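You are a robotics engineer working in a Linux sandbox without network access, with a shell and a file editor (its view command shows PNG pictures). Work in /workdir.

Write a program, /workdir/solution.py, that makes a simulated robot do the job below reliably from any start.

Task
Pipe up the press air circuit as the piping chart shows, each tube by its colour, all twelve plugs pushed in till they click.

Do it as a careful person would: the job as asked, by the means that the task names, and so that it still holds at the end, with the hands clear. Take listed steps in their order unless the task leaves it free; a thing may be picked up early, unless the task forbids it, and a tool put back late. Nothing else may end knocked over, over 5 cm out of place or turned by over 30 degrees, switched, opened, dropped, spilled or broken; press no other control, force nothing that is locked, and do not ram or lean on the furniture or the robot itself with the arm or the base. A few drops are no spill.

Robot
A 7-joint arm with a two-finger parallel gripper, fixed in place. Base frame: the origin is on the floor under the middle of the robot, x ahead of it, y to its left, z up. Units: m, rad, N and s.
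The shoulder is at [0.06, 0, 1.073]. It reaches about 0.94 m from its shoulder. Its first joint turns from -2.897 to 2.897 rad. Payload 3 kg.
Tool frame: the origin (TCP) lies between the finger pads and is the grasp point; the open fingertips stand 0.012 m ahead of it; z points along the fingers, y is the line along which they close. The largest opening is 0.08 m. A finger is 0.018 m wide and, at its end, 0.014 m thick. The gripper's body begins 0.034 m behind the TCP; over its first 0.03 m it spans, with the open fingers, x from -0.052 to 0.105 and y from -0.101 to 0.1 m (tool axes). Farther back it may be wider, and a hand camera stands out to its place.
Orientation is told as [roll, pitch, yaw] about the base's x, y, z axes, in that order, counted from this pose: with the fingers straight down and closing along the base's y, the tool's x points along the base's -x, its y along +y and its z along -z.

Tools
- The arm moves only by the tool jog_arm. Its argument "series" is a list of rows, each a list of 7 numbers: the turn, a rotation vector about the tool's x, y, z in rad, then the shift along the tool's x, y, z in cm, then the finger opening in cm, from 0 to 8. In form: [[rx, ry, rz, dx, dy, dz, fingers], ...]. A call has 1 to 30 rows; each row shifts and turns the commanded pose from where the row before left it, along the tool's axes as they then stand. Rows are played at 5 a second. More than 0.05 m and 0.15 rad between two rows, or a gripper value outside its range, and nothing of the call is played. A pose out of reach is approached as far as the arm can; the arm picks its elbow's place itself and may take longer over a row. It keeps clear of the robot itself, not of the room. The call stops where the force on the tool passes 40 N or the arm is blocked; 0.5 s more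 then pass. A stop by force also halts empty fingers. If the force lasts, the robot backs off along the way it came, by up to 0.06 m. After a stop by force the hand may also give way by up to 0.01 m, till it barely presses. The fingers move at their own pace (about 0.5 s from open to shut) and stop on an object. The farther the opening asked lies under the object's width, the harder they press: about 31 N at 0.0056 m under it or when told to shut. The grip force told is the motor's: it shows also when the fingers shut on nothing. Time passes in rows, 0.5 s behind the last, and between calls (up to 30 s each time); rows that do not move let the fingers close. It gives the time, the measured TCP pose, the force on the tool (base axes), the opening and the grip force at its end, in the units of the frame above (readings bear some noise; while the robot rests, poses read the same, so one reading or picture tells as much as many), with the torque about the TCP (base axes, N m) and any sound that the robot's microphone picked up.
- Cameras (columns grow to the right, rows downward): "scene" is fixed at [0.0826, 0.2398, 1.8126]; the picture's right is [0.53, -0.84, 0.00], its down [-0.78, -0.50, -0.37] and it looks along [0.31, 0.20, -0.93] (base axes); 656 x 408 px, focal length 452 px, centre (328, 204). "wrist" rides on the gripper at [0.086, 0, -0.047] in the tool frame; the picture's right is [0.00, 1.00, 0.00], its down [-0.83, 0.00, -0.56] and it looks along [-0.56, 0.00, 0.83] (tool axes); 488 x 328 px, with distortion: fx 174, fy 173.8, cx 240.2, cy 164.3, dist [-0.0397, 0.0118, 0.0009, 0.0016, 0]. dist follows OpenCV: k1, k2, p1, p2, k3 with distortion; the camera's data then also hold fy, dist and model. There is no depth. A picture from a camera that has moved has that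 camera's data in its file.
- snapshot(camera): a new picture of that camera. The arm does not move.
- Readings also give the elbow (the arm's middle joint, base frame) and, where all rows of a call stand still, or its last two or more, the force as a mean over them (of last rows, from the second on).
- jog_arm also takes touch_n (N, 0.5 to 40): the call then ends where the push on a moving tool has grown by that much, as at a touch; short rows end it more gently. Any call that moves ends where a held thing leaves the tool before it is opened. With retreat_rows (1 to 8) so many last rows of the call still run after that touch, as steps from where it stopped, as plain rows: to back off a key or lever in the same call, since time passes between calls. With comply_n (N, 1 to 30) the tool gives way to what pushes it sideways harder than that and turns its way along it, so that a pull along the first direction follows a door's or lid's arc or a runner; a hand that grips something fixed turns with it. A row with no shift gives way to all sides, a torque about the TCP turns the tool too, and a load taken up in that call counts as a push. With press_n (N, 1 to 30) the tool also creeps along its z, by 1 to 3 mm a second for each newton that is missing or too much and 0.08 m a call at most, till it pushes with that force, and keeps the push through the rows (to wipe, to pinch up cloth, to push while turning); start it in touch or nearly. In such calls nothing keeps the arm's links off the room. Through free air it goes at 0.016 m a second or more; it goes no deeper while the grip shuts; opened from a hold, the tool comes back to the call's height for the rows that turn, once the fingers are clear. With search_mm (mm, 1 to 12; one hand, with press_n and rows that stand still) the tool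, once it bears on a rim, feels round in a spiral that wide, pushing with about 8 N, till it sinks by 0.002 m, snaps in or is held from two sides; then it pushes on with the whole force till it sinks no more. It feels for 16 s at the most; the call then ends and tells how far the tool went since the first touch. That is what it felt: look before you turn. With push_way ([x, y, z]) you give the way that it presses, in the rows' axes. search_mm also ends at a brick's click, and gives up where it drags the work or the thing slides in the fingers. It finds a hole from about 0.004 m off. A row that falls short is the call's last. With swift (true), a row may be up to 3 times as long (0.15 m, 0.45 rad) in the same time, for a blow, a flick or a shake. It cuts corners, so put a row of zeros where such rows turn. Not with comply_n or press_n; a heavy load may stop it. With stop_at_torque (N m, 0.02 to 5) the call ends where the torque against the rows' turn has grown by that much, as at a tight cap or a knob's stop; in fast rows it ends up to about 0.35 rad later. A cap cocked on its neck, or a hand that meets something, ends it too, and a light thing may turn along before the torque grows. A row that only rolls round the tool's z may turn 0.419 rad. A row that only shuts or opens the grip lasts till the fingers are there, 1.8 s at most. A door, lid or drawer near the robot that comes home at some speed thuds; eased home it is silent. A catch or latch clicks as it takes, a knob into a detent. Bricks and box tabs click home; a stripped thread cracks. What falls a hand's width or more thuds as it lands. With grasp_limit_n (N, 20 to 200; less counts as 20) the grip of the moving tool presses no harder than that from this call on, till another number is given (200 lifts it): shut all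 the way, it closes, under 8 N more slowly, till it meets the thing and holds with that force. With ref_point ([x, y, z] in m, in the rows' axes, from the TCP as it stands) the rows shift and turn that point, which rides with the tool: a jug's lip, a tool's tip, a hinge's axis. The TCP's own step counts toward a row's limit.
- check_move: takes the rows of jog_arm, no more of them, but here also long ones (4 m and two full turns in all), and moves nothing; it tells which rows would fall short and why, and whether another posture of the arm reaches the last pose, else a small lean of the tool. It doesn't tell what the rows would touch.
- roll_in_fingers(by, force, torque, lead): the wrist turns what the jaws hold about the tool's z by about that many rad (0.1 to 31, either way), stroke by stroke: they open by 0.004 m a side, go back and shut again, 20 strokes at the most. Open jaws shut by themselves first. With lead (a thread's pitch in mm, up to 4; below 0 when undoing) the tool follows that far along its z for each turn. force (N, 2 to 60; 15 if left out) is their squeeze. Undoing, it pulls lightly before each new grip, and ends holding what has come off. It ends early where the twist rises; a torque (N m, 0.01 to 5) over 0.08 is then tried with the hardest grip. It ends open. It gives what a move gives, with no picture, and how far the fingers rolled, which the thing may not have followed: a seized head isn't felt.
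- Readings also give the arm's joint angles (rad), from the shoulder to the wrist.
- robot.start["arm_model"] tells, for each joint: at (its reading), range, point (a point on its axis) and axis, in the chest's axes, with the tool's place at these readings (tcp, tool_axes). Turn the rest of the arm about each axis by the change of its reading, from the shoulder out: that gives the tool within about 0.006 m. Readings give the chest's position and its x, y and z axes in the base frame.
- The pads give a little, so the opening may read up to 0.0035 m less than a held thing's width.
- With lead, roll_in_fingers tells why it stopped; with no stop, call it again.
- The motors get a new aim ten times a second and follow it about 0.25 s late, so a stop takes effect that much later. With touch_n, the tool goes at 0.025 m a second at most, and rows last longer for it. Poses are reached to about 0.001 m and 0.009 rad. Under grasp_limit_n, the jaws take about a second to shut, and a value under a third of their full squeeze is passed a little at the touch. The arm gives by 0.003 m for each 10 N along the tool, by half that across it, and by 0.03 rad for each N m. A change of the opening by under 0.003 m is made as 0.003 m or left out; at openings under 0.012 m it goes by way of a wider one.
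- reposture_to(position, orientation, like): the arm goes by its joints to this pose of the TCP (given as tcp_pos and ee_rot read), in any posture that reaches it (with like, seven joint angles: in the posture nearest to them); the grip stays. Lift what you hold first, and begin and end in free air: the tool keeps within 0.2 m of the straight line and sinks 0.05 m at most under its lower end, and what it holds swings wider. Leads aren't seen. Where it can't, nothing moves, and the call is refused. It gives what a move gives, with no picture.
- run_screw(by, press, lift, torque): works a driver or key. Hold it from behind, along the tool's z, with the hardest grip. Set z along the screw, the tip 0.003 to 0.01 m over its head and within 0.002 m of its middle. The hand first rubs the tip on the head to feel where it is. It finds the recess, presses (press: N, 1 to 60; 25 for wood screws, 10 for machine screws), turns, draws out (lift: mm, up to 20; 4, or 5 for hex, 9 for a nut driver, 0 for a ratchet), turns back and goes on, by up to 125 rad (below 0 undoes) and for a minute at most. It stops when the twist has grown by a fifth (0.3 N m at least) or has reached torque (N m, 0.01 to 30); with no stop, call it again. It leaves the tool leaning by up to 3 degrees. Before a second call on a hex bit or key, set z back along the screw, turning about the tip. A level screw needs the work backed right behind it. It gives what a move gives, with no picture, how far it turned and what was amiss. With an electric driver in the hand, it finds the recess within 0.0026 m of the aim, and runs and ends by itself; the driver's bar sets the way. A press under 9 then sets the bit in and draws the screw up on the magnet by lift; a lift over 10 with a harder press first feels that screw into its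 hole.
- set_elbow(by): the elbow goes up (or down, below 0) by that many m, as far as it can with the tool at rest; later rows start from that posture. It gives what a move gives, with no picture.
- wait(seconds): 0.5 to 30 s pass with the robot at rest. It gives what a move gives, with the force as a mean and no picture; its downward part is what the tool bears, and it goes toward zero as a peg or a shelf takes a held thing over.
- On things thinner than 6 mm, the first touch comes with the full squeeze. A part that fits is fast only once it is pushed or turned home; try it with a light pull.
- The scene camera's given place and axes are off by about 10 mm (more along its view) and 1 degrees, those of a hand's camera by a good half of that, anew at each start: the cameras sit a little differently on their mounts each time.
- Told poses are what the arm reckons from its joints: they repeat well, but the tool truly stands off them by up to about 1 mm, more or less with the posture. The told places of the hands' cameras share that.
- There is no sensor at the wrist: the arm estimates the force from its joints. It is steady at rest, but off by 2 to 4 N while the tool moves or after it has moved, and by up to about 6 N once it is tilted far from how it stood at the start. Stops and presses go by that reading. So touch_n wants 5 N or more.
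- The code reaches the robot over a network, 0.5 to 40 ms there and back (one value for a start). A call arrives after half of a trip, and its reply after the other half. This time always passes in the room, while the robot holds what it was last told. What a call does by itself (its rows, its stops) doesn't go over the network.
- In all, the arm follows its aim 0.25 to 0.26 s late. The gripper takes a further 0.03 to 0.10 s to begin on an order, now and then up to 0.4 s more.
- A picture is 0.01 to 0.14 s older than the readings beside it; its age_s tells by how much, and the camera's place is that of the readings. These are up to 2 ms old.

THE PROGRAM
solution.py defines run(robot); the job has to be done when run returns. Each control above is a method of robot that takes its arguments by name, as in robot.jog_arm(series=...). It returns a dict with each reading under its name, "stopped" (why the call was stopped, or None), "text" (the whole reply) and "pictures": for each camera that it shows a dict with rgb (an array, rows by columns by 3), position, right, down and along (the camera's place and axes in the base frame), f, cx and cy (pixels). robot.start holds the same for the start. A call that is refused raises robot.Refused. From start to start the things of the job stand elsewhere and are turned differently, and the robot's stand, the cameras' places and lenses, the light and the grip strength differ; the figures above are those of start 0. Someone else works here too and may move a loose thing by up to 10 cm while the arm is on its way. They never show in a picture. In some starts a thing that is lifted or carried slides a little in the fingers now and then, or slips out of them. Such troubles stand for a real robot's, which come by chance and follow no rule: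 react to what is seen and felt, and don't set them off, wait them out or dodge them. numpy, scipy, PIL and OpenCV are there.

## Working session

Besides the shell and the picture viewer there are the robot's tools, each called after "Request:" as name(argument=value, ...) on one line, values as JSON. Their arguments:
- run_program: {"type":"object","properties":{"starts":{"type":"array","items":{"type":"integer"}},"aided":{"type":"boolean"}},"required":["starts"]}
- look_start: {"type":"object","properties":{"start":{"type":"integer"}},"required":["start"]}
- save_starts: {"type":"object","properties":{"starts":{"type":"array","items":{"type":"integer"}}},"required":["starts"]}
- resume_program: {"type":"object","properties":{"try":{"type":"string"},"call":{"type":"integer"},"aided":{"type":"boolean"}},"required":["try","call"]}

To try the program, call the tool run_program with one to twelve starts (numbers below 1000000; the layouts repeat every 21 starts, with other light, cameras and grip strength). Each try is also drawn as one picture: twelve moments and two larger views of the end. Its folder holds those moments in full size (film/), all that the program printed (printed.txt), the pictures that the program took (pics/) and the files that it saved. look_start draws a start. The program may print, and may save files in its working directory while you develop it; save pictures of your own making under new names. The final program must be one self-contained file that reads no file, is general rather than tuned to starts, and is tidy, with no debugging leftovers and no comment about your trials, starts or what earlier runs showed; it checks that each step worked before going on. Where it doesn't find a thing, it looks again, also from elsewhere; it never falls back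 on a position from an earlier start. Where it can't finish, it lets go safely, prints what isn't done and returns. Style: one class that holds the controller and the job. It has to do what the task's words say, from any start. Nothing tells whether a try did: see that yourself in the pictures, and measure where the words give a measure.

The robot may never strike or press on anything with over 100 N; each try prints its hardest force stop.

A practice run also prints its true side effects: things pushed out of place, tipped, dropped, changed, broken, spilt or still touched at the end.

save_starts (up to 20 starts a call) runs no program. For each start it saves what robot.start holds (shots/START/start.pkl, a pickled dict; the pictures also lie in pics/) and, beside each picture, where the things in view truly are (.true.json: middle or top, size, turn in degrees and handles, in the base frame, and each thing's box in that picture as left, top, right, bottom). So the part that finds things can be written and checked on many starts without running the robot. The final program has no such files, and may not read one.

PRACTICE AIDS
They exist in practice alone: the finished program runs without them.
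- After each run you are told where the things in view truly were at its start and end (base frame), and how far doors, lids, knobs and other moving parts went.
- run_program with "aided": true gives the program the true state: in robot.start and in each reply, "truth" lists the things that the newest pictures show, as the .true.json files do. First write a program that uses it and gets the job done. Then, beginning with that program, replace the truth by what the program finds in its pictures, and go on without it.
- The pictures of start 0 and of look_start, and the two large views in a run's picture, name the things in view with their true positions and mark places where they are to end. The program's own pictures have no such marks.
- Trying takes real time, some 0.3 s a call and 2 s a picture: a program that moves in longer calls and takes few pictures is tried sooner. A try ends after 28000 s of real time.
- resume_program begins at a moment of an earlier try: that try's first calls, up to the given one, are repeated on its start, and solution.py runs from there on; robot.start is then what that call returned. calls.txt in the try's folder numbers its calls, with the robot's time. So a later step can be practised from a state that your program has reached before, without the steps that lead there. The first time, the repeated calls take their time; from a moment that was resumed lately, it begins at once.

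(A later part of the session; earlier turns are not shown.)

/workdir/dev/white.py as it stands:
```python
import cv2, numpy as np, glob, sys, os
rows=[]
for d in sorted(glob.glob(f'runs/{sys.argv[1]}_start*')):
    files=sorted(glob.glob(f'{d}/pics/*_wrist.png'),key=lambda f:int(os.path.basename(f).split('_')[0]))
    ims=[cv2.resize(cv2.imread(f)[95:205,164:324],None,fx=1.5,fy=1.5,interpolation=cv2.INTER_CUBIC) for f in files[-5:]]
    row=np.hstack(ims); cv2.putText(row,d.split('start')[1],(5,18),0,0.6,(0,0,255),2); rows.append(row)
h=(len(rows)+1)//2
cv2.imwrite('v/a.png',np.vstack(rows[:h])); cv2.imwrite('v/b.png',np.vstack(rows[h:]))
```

View /workdir/v/a.png

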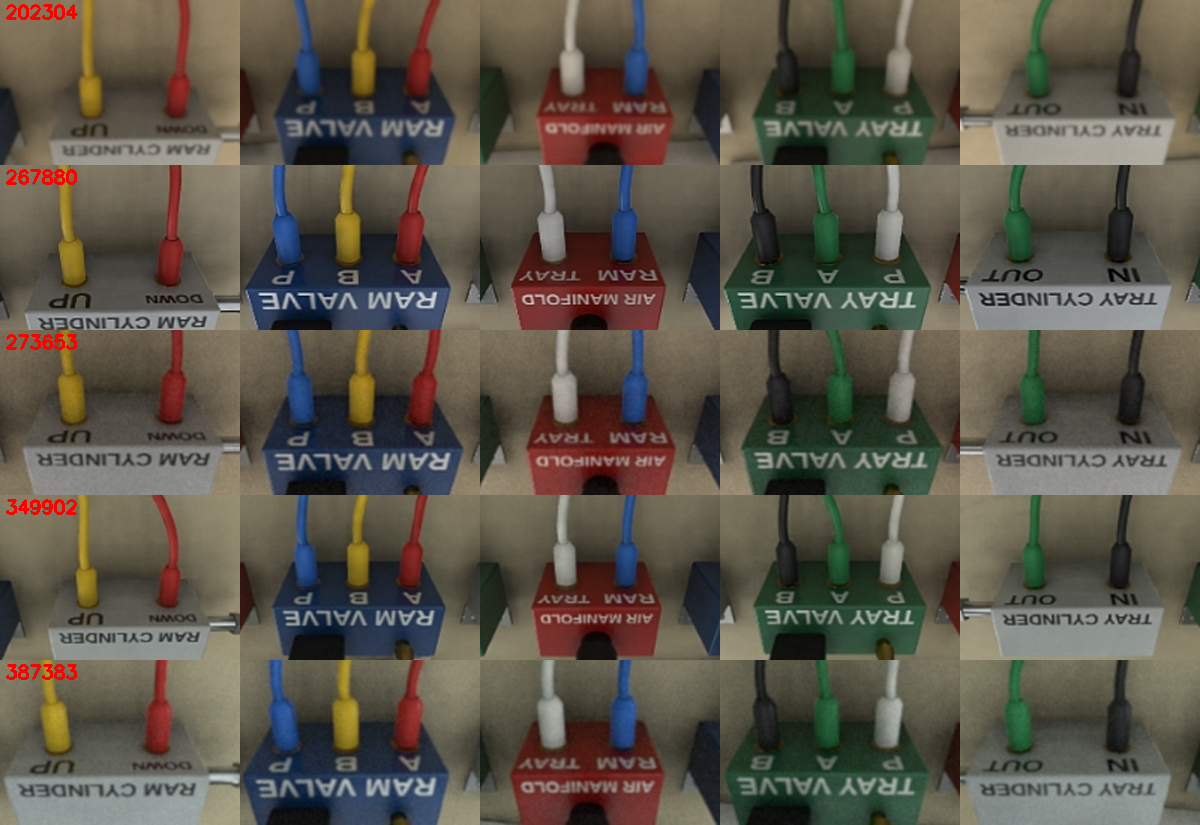

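View /workdir/v/b.png

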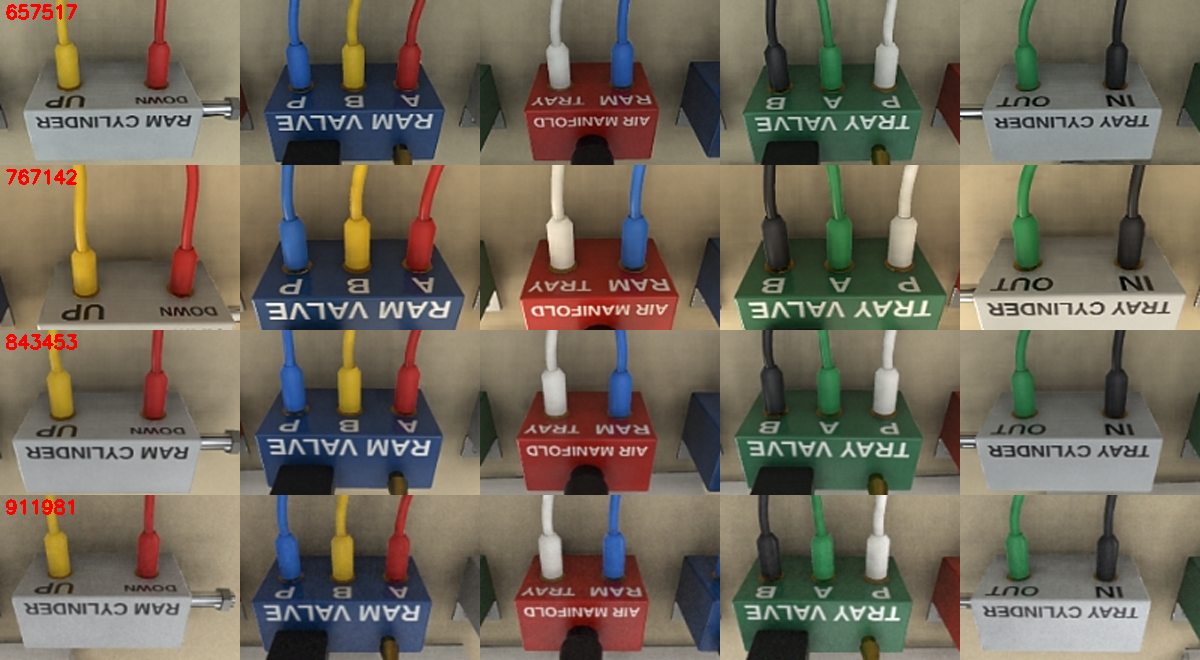

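Request:
run_program(starts=[450619,333063,160445,404403,769910,329395,870043,691083,5455,41136,686320,239756])

```text
start 450619: the program ran to its end; ended at 672 s after 467 calls; force stops 1, the hardest at 47 N; side effects: none; picture: runs/045_start450619/film.png
truly, at the start (base frame, m): yellow air tube middle [0.482, 0.428, 0.744]; yellow plug middle [0.52, 0.577, 0.747], turned 165.0 degrees; yellow plug middle [0.444, 0.279, 0.747], turned -14.0 degrees; blue air tube middle [0.409, 0.323, 0.744]; blue plug middle [0.439, 0.474, 0.747], turned -11.0 degrees; blue plug middle [0.379, 0.173, 0.747], turned 168.0 degrees; red air tube middle [0.507, 0.264, 0.744]; red plug middle [0.553, 0.41, 0.747], turned 162.0 degrees; red plug middle [0.46, 0.118, 0.747], turned -17.0 degrees; green air tube middle [0.402, -0.135, 0.744]; green plug middle [0.394, 0.019, 0.747], turned 3.0 degrees; green plug middle [0.409, -0.288, 0.747], turned -178.0 degrees; black air tube middle [0.567, -0.214, 0.744]; black plug middle [0.553, -0.061, 0.747], turned 7.0 degrees; black plug middle [0.576, -0.367, 0.747], turned -179.0 degrees; white air tube middle [0.583, -0.067, 0.747]
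truly, at the end (base frame, m): yellow air tube middle [0.592, 0.312, 0.772]; yellow plug middle [0.67, 0.245, 0.776], turned 93.0 degrees; yellow plug middle [0.67, 0.37, 0.776], turned 89.0 degrees; blue air tube middle [0.589, 0.175, 0.77]; blue plug middle [0.67, 0.131, 0.776], turned -89.0 degrees; blue plug middle [0.67, 0.209, 0.776], turned -46.0 degrees; red air tube middle [0.595, 0.36, 0.769]; red plug middle [0.67, 0.281, 0.776], turned 67.0 degrees; red plug middle [0.67, 0.43, 0.776], turned 79.0 degrees; green air tube middle [0.602, -0.114, 0.772]; green plug middle [0.67, -0.025, 0.776], turned -90.0 degrees; green plug middle [0.67, -0.21, 0.776], turned -154.0 degrees; black air tube middle [0.59, -0.101, 0.766]; black plug middle [0.67, -0.061, 0.776], turned -86.0 degrees; black plug middle [0.671, -0.15, 0.776], turned 163.0 degrees; white air tube middle [0.589, 0.054, 0.769]
white plug clicked into tray valve P
white plug clicked into manifold TRAY
black plug clicked into tray cylinder IN
laying the black tube where its plugs are free
black plug clicked into tray valve B
the fingers missed the green plug; looking again
green plug clicked into tray cylinder OUT
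green plug clicked into tray valve A
blue plug clicked into manifold RAM
blue plug clicked into ram valve P
red plug clicked into ram valve A
red plug clicked into ram cylinder DOWN
yellow plug clicked into ram valve B
yellow plug clicked into ram cylinder UP
all twelve plugs are home

start 333063: the program ran to its end; ended at 926 s after 633 calls; force stops 0; side effects: none; picture: runs/045_start333063/film.png
truly, at the start (base frame, m): yellow air tube middle [0.258, 0.539, 0.744]; yellow plug middle [0.116, 0.599, 0.747], turned -110.0 degrees; yellow plug middle [0.391, 0.465, 0.747], turned 56.0 degrees; blue air tube middle [0.153, 0.513, 0.744]; blue plug middle [0.057, 0.633, 0.747], turned 39.0 degrees; blue plug middle [0.248, 0.392, 0.747], turned -142.0 degrees; red air tube middle [0.193, 0.597, 0.748]; red plug middle [0.123, 0.734, 0.747], turned 25.0 degrees; red plug middle [0.265, 0.461, 0.747], turned -150.0 degrees; green air tube middle [0.404, 0.211, 0.744]; green plug middle [0.295, 0.319, 0.747], turned 46.0 degrees; green plug middle [0.513, 0.103, 0.747], turned -136.0 degrees; black air tube middle [0.49, 0.278, 0.744]; black plug middle [0.386, 0.391, 0.747], turned 43.0 degrees; black plug middle [0.593, 0.165, 0.747], turned -139.0 degrees; white air tube middle [0.556, 0.37, 0.744]
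truly, at the end (base frame, m): yellow air tube middle [0.269, 0.639, 0.772]; yellow plug middle [0.372, 0.647, 0.776], turned 136.0 degrees; yellow plug middle [0.283, 0.736, 0.776], turned 135.0 degrees; blue air tube middle [0.363, 0.54, 0.769]; blue plug middle [0.397, 0.622, 0.776], turned -45.0 degrees; blue plug middle [0.453, 0.567, 0.776], turned -58.0 degrees; red air tube middle [0.242, 0.672, 0.77]; red plug middle [0.347, 0.674, 0.776], turned -46.0 degrees; red plug middle [0.241, 0.778, 0.775], turned -44.0 degrees; green air tube middle [0.576, 0.345, 0.773]; green plug middle [0.693, 0.326, 0.776], turned 130.0 degrees; green plug middle [0.563, 0.456, 0.776], turned 134.0 degrees; black air tube middle [0.559, 0.347, 0.766]; black plug middle [0.651, 0.368, 0.776], turned 68.0 degrees; black plug middle [0.588, 0.431, 0.776], turned 142.0 degrees; white air tube middle [0.448, 0.456, 0.769]
drawing the white tube away from the blocks
black plug clicked into tray cylinder IN
black plug clicked into tray valve B
white plug clicked into tray valve P
laying the white tube where its plugs are free
laying the white tube where its plugs are free
laying the white tube where its plugs are free
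red plug clicked into ram valve A
laying the red tube where its plugs are free
laying the red tube where its plugs are free
laying the red tube where its plugs are free
green plug clicked into tray cylinder OUT
green plug clicked into tray valve A
blue plug clicked into manifold RAM
blue plug clicked into ram valve P
red plug clicked into ram cylinder DOWN
white plug clicked into manifold TRAY
yellow plug clicked into ram valve B
yellow plug clicked into ram cylinder UP
all twelve plugs are home

start 160445: the program ran to its end; ended at 683 s after 464 calls; force stops 0; side effects: none; picture: runs/045_start160445/film.png
truly, at the start (base frame, m): yellow air tube middle [0.172, 0.465, 0.744]; yellow plug middle [0.101, 0.601, 0.747], turned -154.0 degrees; yellow plug middle [0.243, 0.329, 0.747], turned 28.0 degrees; blue air tube middle [0.404, 0.375, 0.745]; blue plug middle [0.262, 0.434, 0.747], turned -113.0 degrees; blue plug middle [0.546, 0.316, 0.747], turned 51.0 degrees; red air tube middle [0.317, 0.581, 0.744]; red plug middle [0.2, 0.679, 0.747], turned -131.0 degrees; red plug middle [0.435, 0.482, 0.747], turned 50.0 degrees; green air tube middle [0.661, 0.097, 0.744]; green plug middle [0.55, 0.204, 0.747], turned 138.0 degrees; green plug middle [0.761, -0.019, 0.747], turned -174.0 degrees; black air tube middle [0.57, 0.271, 0.744]; black plug middle [0.466, 0.384, 0.747], turned 77.0 degrees; black plug middle [0.672, 0.156, 0.747], turned -140.0 degrees; white air tube middle [0.512, 0.114, 0.744]
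truly, at the end (base frame, m): yellow air tube middle [0.34, 0.498, 0.771]; yellow plug middle [0.442, 0.506, 0.776], turned 124.0 degrees; yellow plug middle [0.354, 0.595, 0.776], turned 135.0 degrees; blue air tube middle [0.434, 0.4, 0.77]; blue plug middle [0.524, 0.426, 0.776], turned 134.0 degrees; blue plug middle [0.467, 0.48, 0.776], turned 136.0 degrees; red air tube middle [0.307, 0.535, 0.769]; red plug middle [0.416, 0.531, 0.776], turned 115.0 degrees; red plug middle [0.311, 0.637, 0.776], turned 124.0 degrees; green air tube middle [0.647, 0.204, 0.775]; green plug middle [0.633, 0.315, 0.776], turned -46.0 degrees; green plug middle [0.763, 0.185, 0.776], turned 168.0 degrees; black air tube middle [0.638, 0.198, 0.768]; black plug middle [0.658, 0.29, 0.776], turned 137.0 degrees; black plug middle [0.722, 0.226, 0.775], turned 128.0 degrees; white air tube middle [0.519, 0.315, 0.769]
drawing the red tube away from the blocks
drawing the black tube away from the blocks
blue plug clicked into manifold RAM
blue plug clicked into ram valve P
black plug clicked into tray cylinder IN
black plug clicked into tray valve B
green plug clicked into tray cylinder OUT
green plug clicked into tray valve A
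red plug clicked into ram valve A
red plug clicked into ram cylinder DOWN
yellow plug clicked into ram valve B
yellow plug clicked into ram cylinder UP
white plug clicked into tray valve P
white plug clicked into manifold TRAY
all twelve plugs are home

start 404403: the program ran to its end; ended at 711 s after 483 calls; force stops 0; side effects: none; picture: runs/045_start404403/film.png
truly, at the start (base frame, m): yellow air tube middle [0.071, 0.604, 0.744]; yellow plug middle [-0.011, 0.734, 0.747], turned -149.0 degrees; yellow plug middle [0.153, 0.474, 0.747], turned 33.0 degrees; blue air tube middle [0.269, 0.535, 0.744]; blue plug middle [0.143, 0.623, 0.747], turned 55.0 degrees; blue plug middle [0.394, 0.446, 0.747], turned -126.0 degrees; red air tube middle [0.171, 0.569, 0.744]; red plug middle [0.079, 0.692, 0.747], turned -144.0 degrees; red plug middle [0.263, 0.447, 0.747], turned 37.0 degrees; green air tube middle [0.308, 0.249, 0.744]; green plug middle [0.212, 0.368, 0.747], turned 42.0 degrees; green plug middle [0.404, 0.129, 0.747], turned -144.0 degrees; black air tube middle [0.423, 0.276, 0.748]; black plug middle [0.269, 0.272, 0.752], turned -82.0 degrees; black plug middle [0.576, 0.275, 0.747], turned 88.0 degrees; white air tube middle [0.408, 0.275, 0.745]
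truly, at the end (base frame, m): yellow air tube middle [0.233, 0.604, 0.772]; yellow plug middle [0.336, 0.612, 0.776], turned 137.0 degrees; yellow plug middle [0.248, 0.701, 0.776], turned 135.0 degrees; blue air tube middle [0.334, 0.5, 0.774]; blue plug middle [0.361, 0.587, 0.776], turned 135.0 degrees; blue plug middle [0.417, 0.532, 0.776], turned 135.0 degrees; red air tube middle [0.201, 0.641, 0.769]; red plug middle [0.31, 0.638, 0.776], turned 132.0 degrees; red plug middle [0.206, 0.743, 0.776], turned 129.0 degrees; green air tube middle [0.541, 0.31, 0.772]; green plug middle [0.657, 0.291, 0.776], turned 134.0 degrees; green plug middle [0.527, 0.421, 0.776], turned 136.0 degrees; black air tube middle [0.524, 0.312, 0.766]; black plug middle [0.616, 0.333, 0.776], turned -39.0 degrees; black plug middle [0.553, 0.397, 0.775], turned -156.0 degrees; white air tube middle [0.418, 0.414, 0.775]
red plug clicked into ram valve A
red plug clicked into ram cylinder DOWN
laying the blue tube where its plugs are free
yellow plug clicked into ram valve B
yellow plug clicked into ram cylinder UP
blue plug clicked into manifold RAM
blue plug clicked into ram valve P
white plug clicked into tray valve P
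laying the white tube where its plugs are free
white plug clicked into manifold TRAY
black plug clicked into tray cylinder IN
laying the black tube where its plugs are free
black plug clicked into tray valve B
green plug clicked into tray cylinder OUT
green plug clicked into tray valve A
all twelve plugs are home

start 769910: the program ran to its end; ended at 728 s after 493 calls; force stops 0; side effects: none; picture: runs/045_start769910/film.png
truly, at the start (base frame, m): yellow air tube middle [0.159, 0.706, 0.748]; yellow plug middle [0.008, 0.733, 0.747], turned 79.0 degrees; yellow plug middle [0.31, 0.683, 0.748], turned -72.0 degrees; blue air tube middle [0.116, 0.746, 0.745]; blue plug middle [-0.024, 0.81, 0.747], turned -115.0 degrees; blue plug middle [0.256, 0.684, 0.747], turned 65.0 degrees; red air tube middle [0.219, 0.602, 0.745]; red plug middle [0.133, 0.728, 0.75], turned 29.0 degrees; red plug middle [0.307, 0.475, 0.747], turned -144.0 degrees; green air tube middle [0.362, 0.316, 0.748]; green plug middle [0.219, 0.372, 0.747], turned -105.0 degrees; green plug middle [0.504, 0.258, 0.747], turned 61.0 degrees; black air tube middle [0.359, 0.327, 0.744]; black plug middle [0.283, 0.461, 0.747], turned 30.0 degrees; black plug middle [0.439, 0.196, 0.747], turned -148.0 degrees; white air tube middle [0.489, 0.459, 0.744]
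truly, at the end (base frame, m): yellow air tube middle [0.233, 0.674, 0.771]; yellow plug middle [0.336, 0.682, 0.776], turned -45.0 degrees; yellow plug middle [0.247, 0.771, 0.776], turned -45.0 degrees; blue air tube middle [0.327, 0.576, 0.769]; blue plug middle [0.361, 0.657, 0.776], turned -48.0 degrees; blue plug middle [0.417, 0.602, 0.776], turned 156.0 degrees; red air tube middle [0.202, 0.711, 0.769]; red plug middle [0.205, 0.813, 0.776], turned -46.0 degrees; red plug middle [0.311, 0.709, 0.776], turned -48.0 degrees; green air tube middle [0.546, 0.376, 0.77]; green plug middle [0.527, 0.491, 0.776], turned 139.0 degrees; green plug middle [0.658, 0.362, 0.776], turned 127.0 degrees; black air tube middle [0.523, 0.38, 0.775]; black plug middle [0.553, 0.467, 0.776], turned -54.0 degrees; black plug middle [0.615, 0.403, 0.776], turned -96.0 degrees; white air tube middle [0.42, 0.484, 0.775]
drawing the white tube away from the blocks
green plug clicked into tray cylinder OUT
laying the green tube where its plugs are free
green plug clicked into tray valve A
laying the white tube where its plugs are free
white plug clicked into tray valve P
white plug clicked into manifold TRAY
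black plug clicked into tray cylinder IN
black plug clicked into tray valve B
red plug clicked into ram valve A
red plug clicked into ram cylinder DOWN
yellow plug clicked into ram valve B
yellow plug clicked into ram cylinder UP
laying the blue tube where its plugs are free
blue plug clicked into manifold RAM
blue plug clicked into ram valve P
all twelve plugs are home

start 329395: the program ran to its end; ended at 665 s after 461 calls; force stops 0; side effects: none; picture: runs/045_start329395/film.png
truly, at the start (base frame, m): yellow air tube middle [0.178, 0.462, 0.744]; yellow plug middle [0.054, 0.552, 0.747], turned -127.0 degrees; yellow plug middle [0.302, 0.371, 0.747], turned 54.0 degrees; blue air tube middle [0.321, 0.526, 0.744]; blue plug middle [0.233, 0.651, 0.747], turned 35.0 degrees; blue plug middle [0.409, 0.4, 0.747], turned -147.0 degrees; red air tube middle [0.287, 0.618, 0.745]; red plug middle [0.232, 0.761, 0.747], turned -158.0 degrees; red plug middle [0.34, 0.474, 0.747], turned 2.0 degrees; green air tube middle [0.464, 0.273, 0.744]; green plug middle [0.362, 0.388, 0.747], turned 45.0 degrees; green plug middle [0.555, 0.15, 0.747], turned -161.0 degrees; black air tube middle [0.552, 0.201, 0.748]; black plug middle [0.4, 0.22, 0.747], turned -92.0 degrees; black plug middle [0.704, 0.176, 0.747], turned 76.0 degrees; white air tube middle [0.595, 0.328, 0.744]
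truly, at the end (base frame, m): yellow air tube middle [0.304, 0.605, 0.769]; yellow plug middle [0.318, 0.701, 0.776], turned -44.0 degrees; yellow plug middle [0.407, 0.612, 0.776], turned -115.0 degrees; blue air tube middle [0.399, 0.505, 0.767]; blue plug middle [0.432, 0.586, 0.776], turned -34.0 degrees; blue plug middle [0.488, 0.532, 0.776], turned -87.0 degrees; red air tube middle [0.278, 0.635, 0.774]; red plug middle [0.382, 0.638, 0.776], turned -49.0 degrees; red plug middle [0.276, 0.743, 0.776], turned -44.0 degrees; green air tube middle [0.612, 0.311, 0.772]; green plug middle [0.598, 0.422, 0.776], turned -36.0 degrees; green plug middle [0.728, 0.291, 0.776], turned -65.0 degrees; black air tube middle [0.595, 0.311, 0.765]; black plug middle [0.623, 0.396, 0.776], turned 131.0 degrees; black plug middle [0.686, 0.333, 0.776], turned 136.0 degrees; white air tube middle [0.483, 0.42, 0.769]
drawing the white tube away from the blocks
black plug clicked into tray cylinder IN
black plug clicked into tray valve B
white plug clicked into tray valve P
white plug clicked into manifold TRAY
green plug clicked into tray cylinder OUT
green plug clicked into tray valve A
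yellow plug clicked into ram valve B
yellow plug clicked into ram cylinder UP
blue plug clicked into manifold RAM
blue plug clicked into ram valve P
laying the red tube where its plugs are free
red plug clicked into ram valve A
red plug clicked into ram cylinder DOWN
all twelve plugs are home

start 870043: the program ran to its end; ended at 660 s after 463 calls; force stops 0; side effects: none; picture: runs/045_start870043/film.png
truly, at the start (base frame, m): yellow air tube middle [0.179, 0.497, 0.744]; yellow plug middle [0.097, 0.627, 0.747], turned -150.0 degrees; yellow plug middle [0.263, 0.368, 0.747], turned 36.0 degrees; blue air tube middle [0.332, 0.356, 0.744]; blue plug middle [0.228, 0.469, 0.747], turned 45.0 degrees; blue plug middle [0.431, 0.238, 0.747], turned -143.0 degrees; red air tube middle [0.289, 0.409, 0.747]; red plug middle [0.234, 0.552, 0.747], turned 19.0 degrees; red plug middle [0.338, 0.263, 0.747], turned -160.0 degrees; green air tube middle [0.662, 0.037, 0.744]; green plug middle [0.597, 0.176, 0.747], turned 25.0 degrees; green plug middle [0.727, -0.103, 0.747], turned -156.0 degrees; black air tube middle [0.514, 0.312, 0.746]; black plug middle [0.4, 0.414, 0.747], turned -133.0 degrees; black plug middle [0.636, 0.218, 0.747], turned 41.0 degrees; white air tube middle [0.63, 0.21, 0.744]
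truly, at the end (base frame, m): yellow air tube middle [0.339, 0.498, 0.773]; yellow plug middle [0.442, 0.506, 0.776], turned 134.0 degrees; yellow plug middle [0.354, 0.595, 0.776], turned 131.0 degrees; blue air tube middle [0.435, 0.401, 0.768]; blue plug middle [0.524, 0.426, 0.776], turned -43.0 degrees; blue plug middle [0.468, 0.481, 0.776], turned 169.0 degrees; red air tube middle [0.313, 0.529, 0.771]; red plug middle [0.417, 0.531, 0.776], turned -47.0 degrees; red plug middle [0.312, 0.637, 0.776], turned -44.0 degrees; green air tube middle [0.648, 0.204, 0.773]; green plug middle [0.634, 0.316, 0.776], turned -45.0 degrees; green plug middle [0.764, 0.185, 0.776], turned -128.0 degrees; black air tube middle [0.63, 0.205, 0.766]; black plug middle [0.722, 0.226, 0.776], turned 130.0 degrees; black plug middle [0.659, 0.29, 0.776], turned 138.0 degrees; white air tube middle [0.519, 0.314, 0.768]
drawing the black tube away from the blocks
drawing the white tube away from the blocks
black plug clicked into tray cylinder IN
black plug clicked into tray valve B
green plug clicked into tray cylinder OUT
green plug clicked into tray valve A
white plug clicked into tray valve P
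white plug clicked into manifold TRAY
red plug clicked into ram valve A
red plug clicked into ram cylinder DOWN
yellow plug clicked into ram valve B
yellow plug clicked into ram cylinder UP
blue plug clicked into manifold RAM
blue plug clicked into ram valve P
all twelve plugs are home

start 691083: the program ran to its end; ended at 785 s after 539 calls; force stops 0; side effects: none; picture: runs/045_start691083/film.png
truly, at the start (base frame, m): yellow air tube middle [0.175, 0.536, 0.744]; yellow plug middle [0.072, 0.65, 0.747], turned -139.0 degrees; yellow plug middle [0.277, 0.421, 0.747], turned 42.0 degrees; blue air tube middle [0.344, 0.578, 0.745]; blue plug middle [0.2, 0.633, 0.747], turned -110.0 degrees; blue plug middle [0.485, 0.52, 0.747], turned 54.0 degrees; red air tube middle [0.422, 0.57, 0.744]; red plug middle [0.336, 0.697, 0.747], turned -147.0 degrees; red plug middle [0.508, 0.443, 0.747], turned 35.0 degrees; green air tube middle [0.546, 0.171, 0.744]; green plug middle [0.447, 0.288, 0.747], turned 44.0 degrees; green plug middle [0.64, 0.05, 0.747], turned -146.0 degrees; black air tube middle [0.697, 0.287, 0.744]; black plug middle [0.607, 0.41, 0.747], turned 37.0 degrees; black plug middle [0.788, 0.163, 0.747], turned -145.0 degrees; white air tube middle [0.496, 0.286, 0.744]
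truly, at the end (base frame, m): yellow air tube middle [0.339, 0.64, 0.771]; yellow plug middle [0.442, 0.648, 0.776], turned 125.0 degrees; yellow plug middle [0.354, 0.737, 0.776], turned 134.0 degrees; blue air tube middle [0.434, 0.542, 0.769]; blue plug middle [0.523, 0.567, 0.776], turned 134.0 degrees; blue plug middle [0.468, 0.622, 0.776], turned 134.0 degrees; red air tube middle [0.308, 0.676, 0.768]; red plug middle [0.311, 0.778, 0.776], turned -37.0 degrees; red plug middle [0.417, 0.674, 0.776], turned -127.0 degrees; green air tube middle [0.647, 0.345, 0.77]; green plug middle [0.633, 0.456, 0.776], turned -43.0 degrees; green plug middle [0.764, 0.327, 0.776], turned -51.0 degrees; black air tube middle [0.63, 0.345, 0.768]; black plug middle [0.658, 0.431, 0.775], turned -35.0 degrees; black plug middle [0.722, 0.369, 0.776], turned -102.0 degrees; white air tube middle [0.52, 0.457, 0.77]
drawing the red tube away from the blocks
black plug clicked into tray cylinder IN
laying the black tube where its plugs are free
laying the black tube where its plugs are free
laying the black tube where its plugs are free
blue plug clicked into manifold RAM
laying the blue tube where its plugs are free
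blue plug clicked into ram valve P
red plug clicked into ram valve A
red plug clicked into ram cylinder DOWN
yellow plug clicked into ram valve B
yellow plug clicked into ram cylinder UP
green plug clicked into tray cylinder OUT
green plug clicked into tray valve A
white plug clicked into tray valve P
white plug clicked into manifold TRAY
black plug clicked into tray valve B
all twelve plugs are home

start 5455: the program ran to its end; ended at 754 s after 506 calls; force stops 0; side effects: none; picture: runs/045_start5455/film.png
truly, at the start (base frame, m): yellow air tube middle [0.098, 0.626, 0.744]; yellow plug middle [0.011, 0.752, 0.747], turned -146.0 degrees; yellow plug middle [0.186, 0.5, 0.747], turned 37.0 degrees; blue air tube middle [0.247, 0.54, 0.744]; blue plug middle [0.125, 0.633, 0.747], turned 52.0 degrees; blue plug middle [0.374, 0.453, 0.747], turned -123.0 degrees; red air tube middle [0.274, 0.696, 0.744]; red plug middle [0.198, 0.829, 0.747], turned -148.0 degrees; red plug middle [0.34, 0.558, 0.747], turned 23.0 degrees; green air tube middle [0.511, 0.19, 0.744]; green plug middle [0.405, 0.302, 0.747], turned 44.0 degrees; green plug middle [0.616, 0.079, 0.747], turned -138.0 degrees; black air tube middle [0.558, 0.351, 0.744]; black plug middle [0.429, 0.434, 0.747], turned 63.0 degrees; black plug middle [0.68, 0.258, 0.747], turned -135.0 degrees; white air tube middle [0.617, 0.303, 0.747]
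truly, at the end (base frame, m): yellow air tube middle [0.268, 0.64, 0.767]; yellow plug middle [0.371, 0.647, 0.776], turned 124.0 degrees; yellow plug middle [0.283, 0.736, 0.776], turned 141.0 degrees; blue air tube middle [0.363, 0.541, 0.768]; blue plug middle [0.396, 0.622, 0.776], turned -45.0 degrees; blue plug middle [0.453, 0.567, 0.775], turned -53.0 degrees; red air tube middle [0.237, 0.676, 0.77]; red plug middle [0.346, 0.673, 0.776], turned -22.0 degrees; red plug middle [0.24, 0.778, 0.776], turned -162.0 degrees; green air tube middle [0.577, 0.346, 0.773]; green plug middle [0.563, 0.457, 0.776], turned -49.0 degrees; green plug middle [0.693, 0.326, 0.776], turned -81.0 degrees; black air tube middle [0.559, 0.346, 0.767]; black plug middle [0.587, 0.431, 0.776], turned -52.0 degrees; black plug middle [0.651, 0.368, 0.776], turned -79.0 degrees; white air tube middle [0.448, 0.455, 0.77]
drawing the red tube away from the blocks
drawing the black tube away from the blocks
white plug clicked into tray valve P
white plug clicked into manifold TRAY
black plug clicked into tray cylinder IN
black plug clicked into tray valve B
green plug clicked into tray cylinder OUT
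green plug clicked into tray valve A
blue plug clicked into manifold RAM
blue plug clicked into ram valve P
yellow plug clicked into ram valve B
yellow plug clicked into ram cylinder UP
laying the red tube where its plugs are free
red plug clicked into ram valve A
red plug clicked into ram cylinder DOWN
all twelve plugs are home

start 41136: the program ran to its end; ended at 813 s after 572 calls; force stops 1, the hardest at 43 N; side effects: none; picture: runs/045_start41136/film.png
truly, at the start (base frame, m): yellow air tube middle [0.123, 0.554, 0.744]; yellow plug middle [0.015, 0.663, 0.747], turned -136.0 degrees; yellow plug middle [0.231, 0.445, 0.747], turned 45.0 degrees; blue air tube middle [0.192, 0.684, 0.744]; blue plug middle [0.059, 0.761, 0.747], turned 60.0 degrees; blue plug middle [0.325, 0.608, 0.747], turned -121.0 degrees; red air tube middle [0.323, 0.725, 0.744]; red plug middle [0.227, 0.846, 0.747], turned -142.0 degrees; red plug middle [0.419, 0.605, 0.747], turned 39.0 degrees; green air tube middle [0.607, 0.226, 0.744]; green plug middle [0.549, 0.368, 0.747], turned 22.0 degrees; green plug middle [0.664, 0.083, 0.747], turned -159.0 degrees; black air tube middle [0.51, 0.292, 0.744]; black plug middle [0.41, 0.408, 0.747], turned 41.0 degrees; black plug middle [0.61, 0.176, 0.747], turned -140.0 degrees; white air tube middle [0.563, 0.402, 0.744]
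truly, at the end (base frame, m): yellow air tube middle [0.304, 0.675, 0.769]; yellow plug middle [0.407, 0.683, 0.776], turned -37.0 degrees; yellow plug middle [0.319, 0.771, 0.776], turned 140.0 degrees; blue air tube middle [0.399, 0.577, 0.768]; blue plug middle [0.488, 0.602, 0.776], turned -12.0 degrees; blue plug middle [0.432, 0.657, 0.776], turned -106.0 degrees; red air tube middle [0.278, 0.705, 0.773]; red plug middle [0.382, 0.708, 0.776], turned 137.0 degrees; red plug middle [0.277, 0.814, 0.775], turned 130.0 degrees; green air tube middle [0.612, 0.381, 0.773]; green plug middle [0.598, 0.492, 0.776], turned -51.0 degrees; green plug middle [0.728, 0.361, 0.776], turned -59.0 degrees; black air tube middle [0.595, 0.382, 0.767]; black plug middle [0.687, 0.403, 0.776], turned -24.0 degrees; black plug middle [0.623, 0.467, 0.776], turned 140.0 degrees; white air tube middle [0.484, 0.49, 0.769]
drawing the red tube away from the blocks
drawing the red tube away from the blocks
white plug clicked into tray valve P
white plug clicked into manifold TRAY
blue plug clicked into manifold RAM
blue plug clicked into ram valve P
black plug clicked into tray cylinder IN
black plug clicked into tray valve B
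green plug clicked into tray cylinder OUT
green plug clicked into tray valve A
yellow plug clicked into ram valve B
yellow plug clicked into ram cylinder UP
laying the red tube where its plugs are free
red plug clicked into ram valve A
red plug clicked into ram cylinder DOWN
all twelve plugs are home

start 686320: the program ran to its end; ended at 672 s after 468 calls; force stops 0; side effects: none; picture: runs/045_start686320/film.png
truly, at the start (base frame, m): yellow air tube middle [0.216, 0.65, 0.744]; yellow plug middle [0.113, 0.763, 0.747], turned -139.0 degrees; yellow plug middle [0.32, 0.537, 0.747], turned 43.0 degrees; blue air tube middle [0.301, 0.525, 0.744]; blue plug middle [0.202, 0.643, 0.747], turned 40.0 degrees; blue plug middle [0.399, 0.407, 0.747], turned -141.0 degrees; red air tube middle [0.423, 0.596, 0.744]; red plug middle [0.325, 0.715, 0.747], turned -141.0 degrees; red plug middle [0.521, 0.479, 0.747], turned 40.0 degrees; green air tube middle [0.484, 0.203, 0.744]; green plug middle [0.378, 0.314, 0.747], turned 44.0 degrees; green plug middle [0.589, 0.091, 0.747], turned -138.0 degrees; black air tube middle [0.696, 0.196, 0.744]; black plug middle [0.561, 0.269, 0.747], turned 62.0 degrees; black plug middle [0.831, 0.122, 0.747], turned -119.0 degrees; white air tube middle [0.605, 0.409, 0.744]
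truly, at the end (base frame, m): yellow air tube middle [0.375, 0.604, 0.768]; yellow plug middle [0.478, 0.612, 0.776], turned 120.0 degrees; yellow plug middle [0.389, 0.7, 0.776], turned 140.0 degrees; blue air tube middle [0.469, 0.505, 0.769]; blue plug middle [0.503, 0.586, 0.776], turned -45.0 degrees; blue plug middle [0.559, 0.531, 0.776], turned -159.0 degrees; red air tube middle [0.343, 0.64, 0.772]; red plug middle [0.347, 0.743, 0.776], turned -56.0 degrees; red plug middle [0.452, 0.637, 0.776], turned 163.0 degrees; green air tube middle [0.683, 0.309, 0.773]; green plug middle [0.799, 0.291, 0.776], turned -14.0 degrees; green plug middle [0.669, 0.421, 0.776], turned 127.0 degrees; black air tube middle [0.665, 0.311, 0.767]; black plug middle [0.694, 0.396, 0.776], turned -42.0 degrees; black plug middle [0.758, 0.333, 0.776], turned -162.0 degrees; white air tube middle [0.562, 0.411, 0.775]
drawing the red tube away from the blocks
black plug clicked into tray cylinder IN
black plug clicked into tray valve B
blue plug clicked into manifold RAM
blue plug clicked into ram valve P
laying the red tube where its plugs are free
yellow plug clicked into ram valve B
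yellow plug clicked into ram cylinder UP
red plug clicked into ram valve A
red plug clicked into ram cylinder DOWN
green plug clicked into tray cylinder OUT
green plug clicked into tray valve A
laying the white tube where its plugs are free
white plug clicked into tray valve P
white plug clicked into manifold TRAY
all twelve plugs are home

start 239756: the program ran to its end; ended at 721 s after 492 calls; force stops 0; side effects: none; picture: runs/045_start239756/film.png
truly, at the start (base frame, m): yellow air tube middle [0.397, 0.256, 0.744]; yellow plug middle [0.412, 0.408, 0.747], turned 173.0 degrees; yellow plug middle [0.382, 0.103, 0.747], turned -5.0 degrees; blue air tube middle [0.589, 0.362, 0.744]; blue plug middle [0.533, 0.505, 0.747], turned 22.0 degrees; blue plug middle [0.645, 0.219, 0.747], turned -160.0 degrees; red air tube middle [0.627, 0.215, 0.747]; red plug middle [0.632, 0.368, 0.747], turned 178.0 degrees; red plug middle [0.634, 0.061, 0.747], turned 3.0 degrees; green air tube middle [0.422, -0.234, 0.744]; green plug middle [0.425, -0.081, 0.747], turned -1.0 degrees; green plug middle [0.419, -0.388, 0.747], turned 178.0 degrees; black air tube middle [0.542, -0.202, 0.744]; black plug middle [0.48, -0.062, 0.747], turned 24.0 degrees; black plug middle [0.603, -0.343, 0.747], turned -157.0 degrees; white air tube middle [0.589, -0.101, 0.744]
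truly, at the end (base frame, m): yellow air tube middle [0.592, 0.212, 0.768]; yellow plug middle [0.67, 0.145, 0.776], turned 85.0 degrees; yellow plug middle [0.67, 0.27, 0.776], turned 95.0 degrees; blue air tube middle [0.59, 0.076, 0.767]; blue plug middle [0.67, 0.031, 0.776], turned -36.0 degrees; blue plug middle [0.671, 0.109, 0.775], turned -149.0 degrees; red air tube middle [0.596, 0.26, 0.771]; red plug middle [0.671, 0.181, 0.776], turned 94.0 degrees; red plug middle [0.671, 0.33, 0.776], turned 91.0 degrees; green air tube middle [0.602, -0.214, 0.769]; green plug middle [0.671, -0.309, 0.776], turned 84.0 degrees; green plug middle [0.671, -0.126, 0.776], turned 97.0 degrees; black air tube middle [0.59, -0.201, 0.772]; black plug middle [0.671, -0.25, 0.776], turned 97.0 degrees; black plug middle [0.67, -0.161, 0.776], turned 90.0 degrees; white air tube middle [0.59, -0.045, 0.767]
drawing the red tube away from the blocks
drawing the white tube away from the blocks
white plug clicked into tray valve P
white plug clicked into manifold TRAY
green plug clicked into tray cylinder OUT
green plug clicked into tray valve A
yellow plug clicked into ram valve B
yellow plug clicked into ram cylinder UP
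black plug clicked into tray cylinder IN
black plug clicked into tray valve B
laying the red tube where its plugs are free
blue plug clicked into manifold RAM
blue plug clicked into ram valve P
red plug clicked into ram valve A
red plug clicked into ram cylinder DOWN
all twelve plugs are home
```

```bash
cd /workdir && python dev/white.py 045 && for s in 450619 41136; do echo == $s; head -3 runs/045_start$s/calls.txt | cut -c1-260; grep -n -i -E "force|stop|block" runs/045_start$s/calls.txt | cut -c1-200 | head -20; done; echo; cat runs/04[45]_*/printed.txt | grep -v -E "clicked into|laying the|drawing the|all twelve" 
```

```text
== 450619
1 2.4 s jog_arm
2 2.4 s snapshot
3 2.6 s snapshot
== 41136
1 3.2 s jog_arm
2 3.2 s snapshot
3 3.4 s snapshot

the fingers missed the green plug; looking again
```

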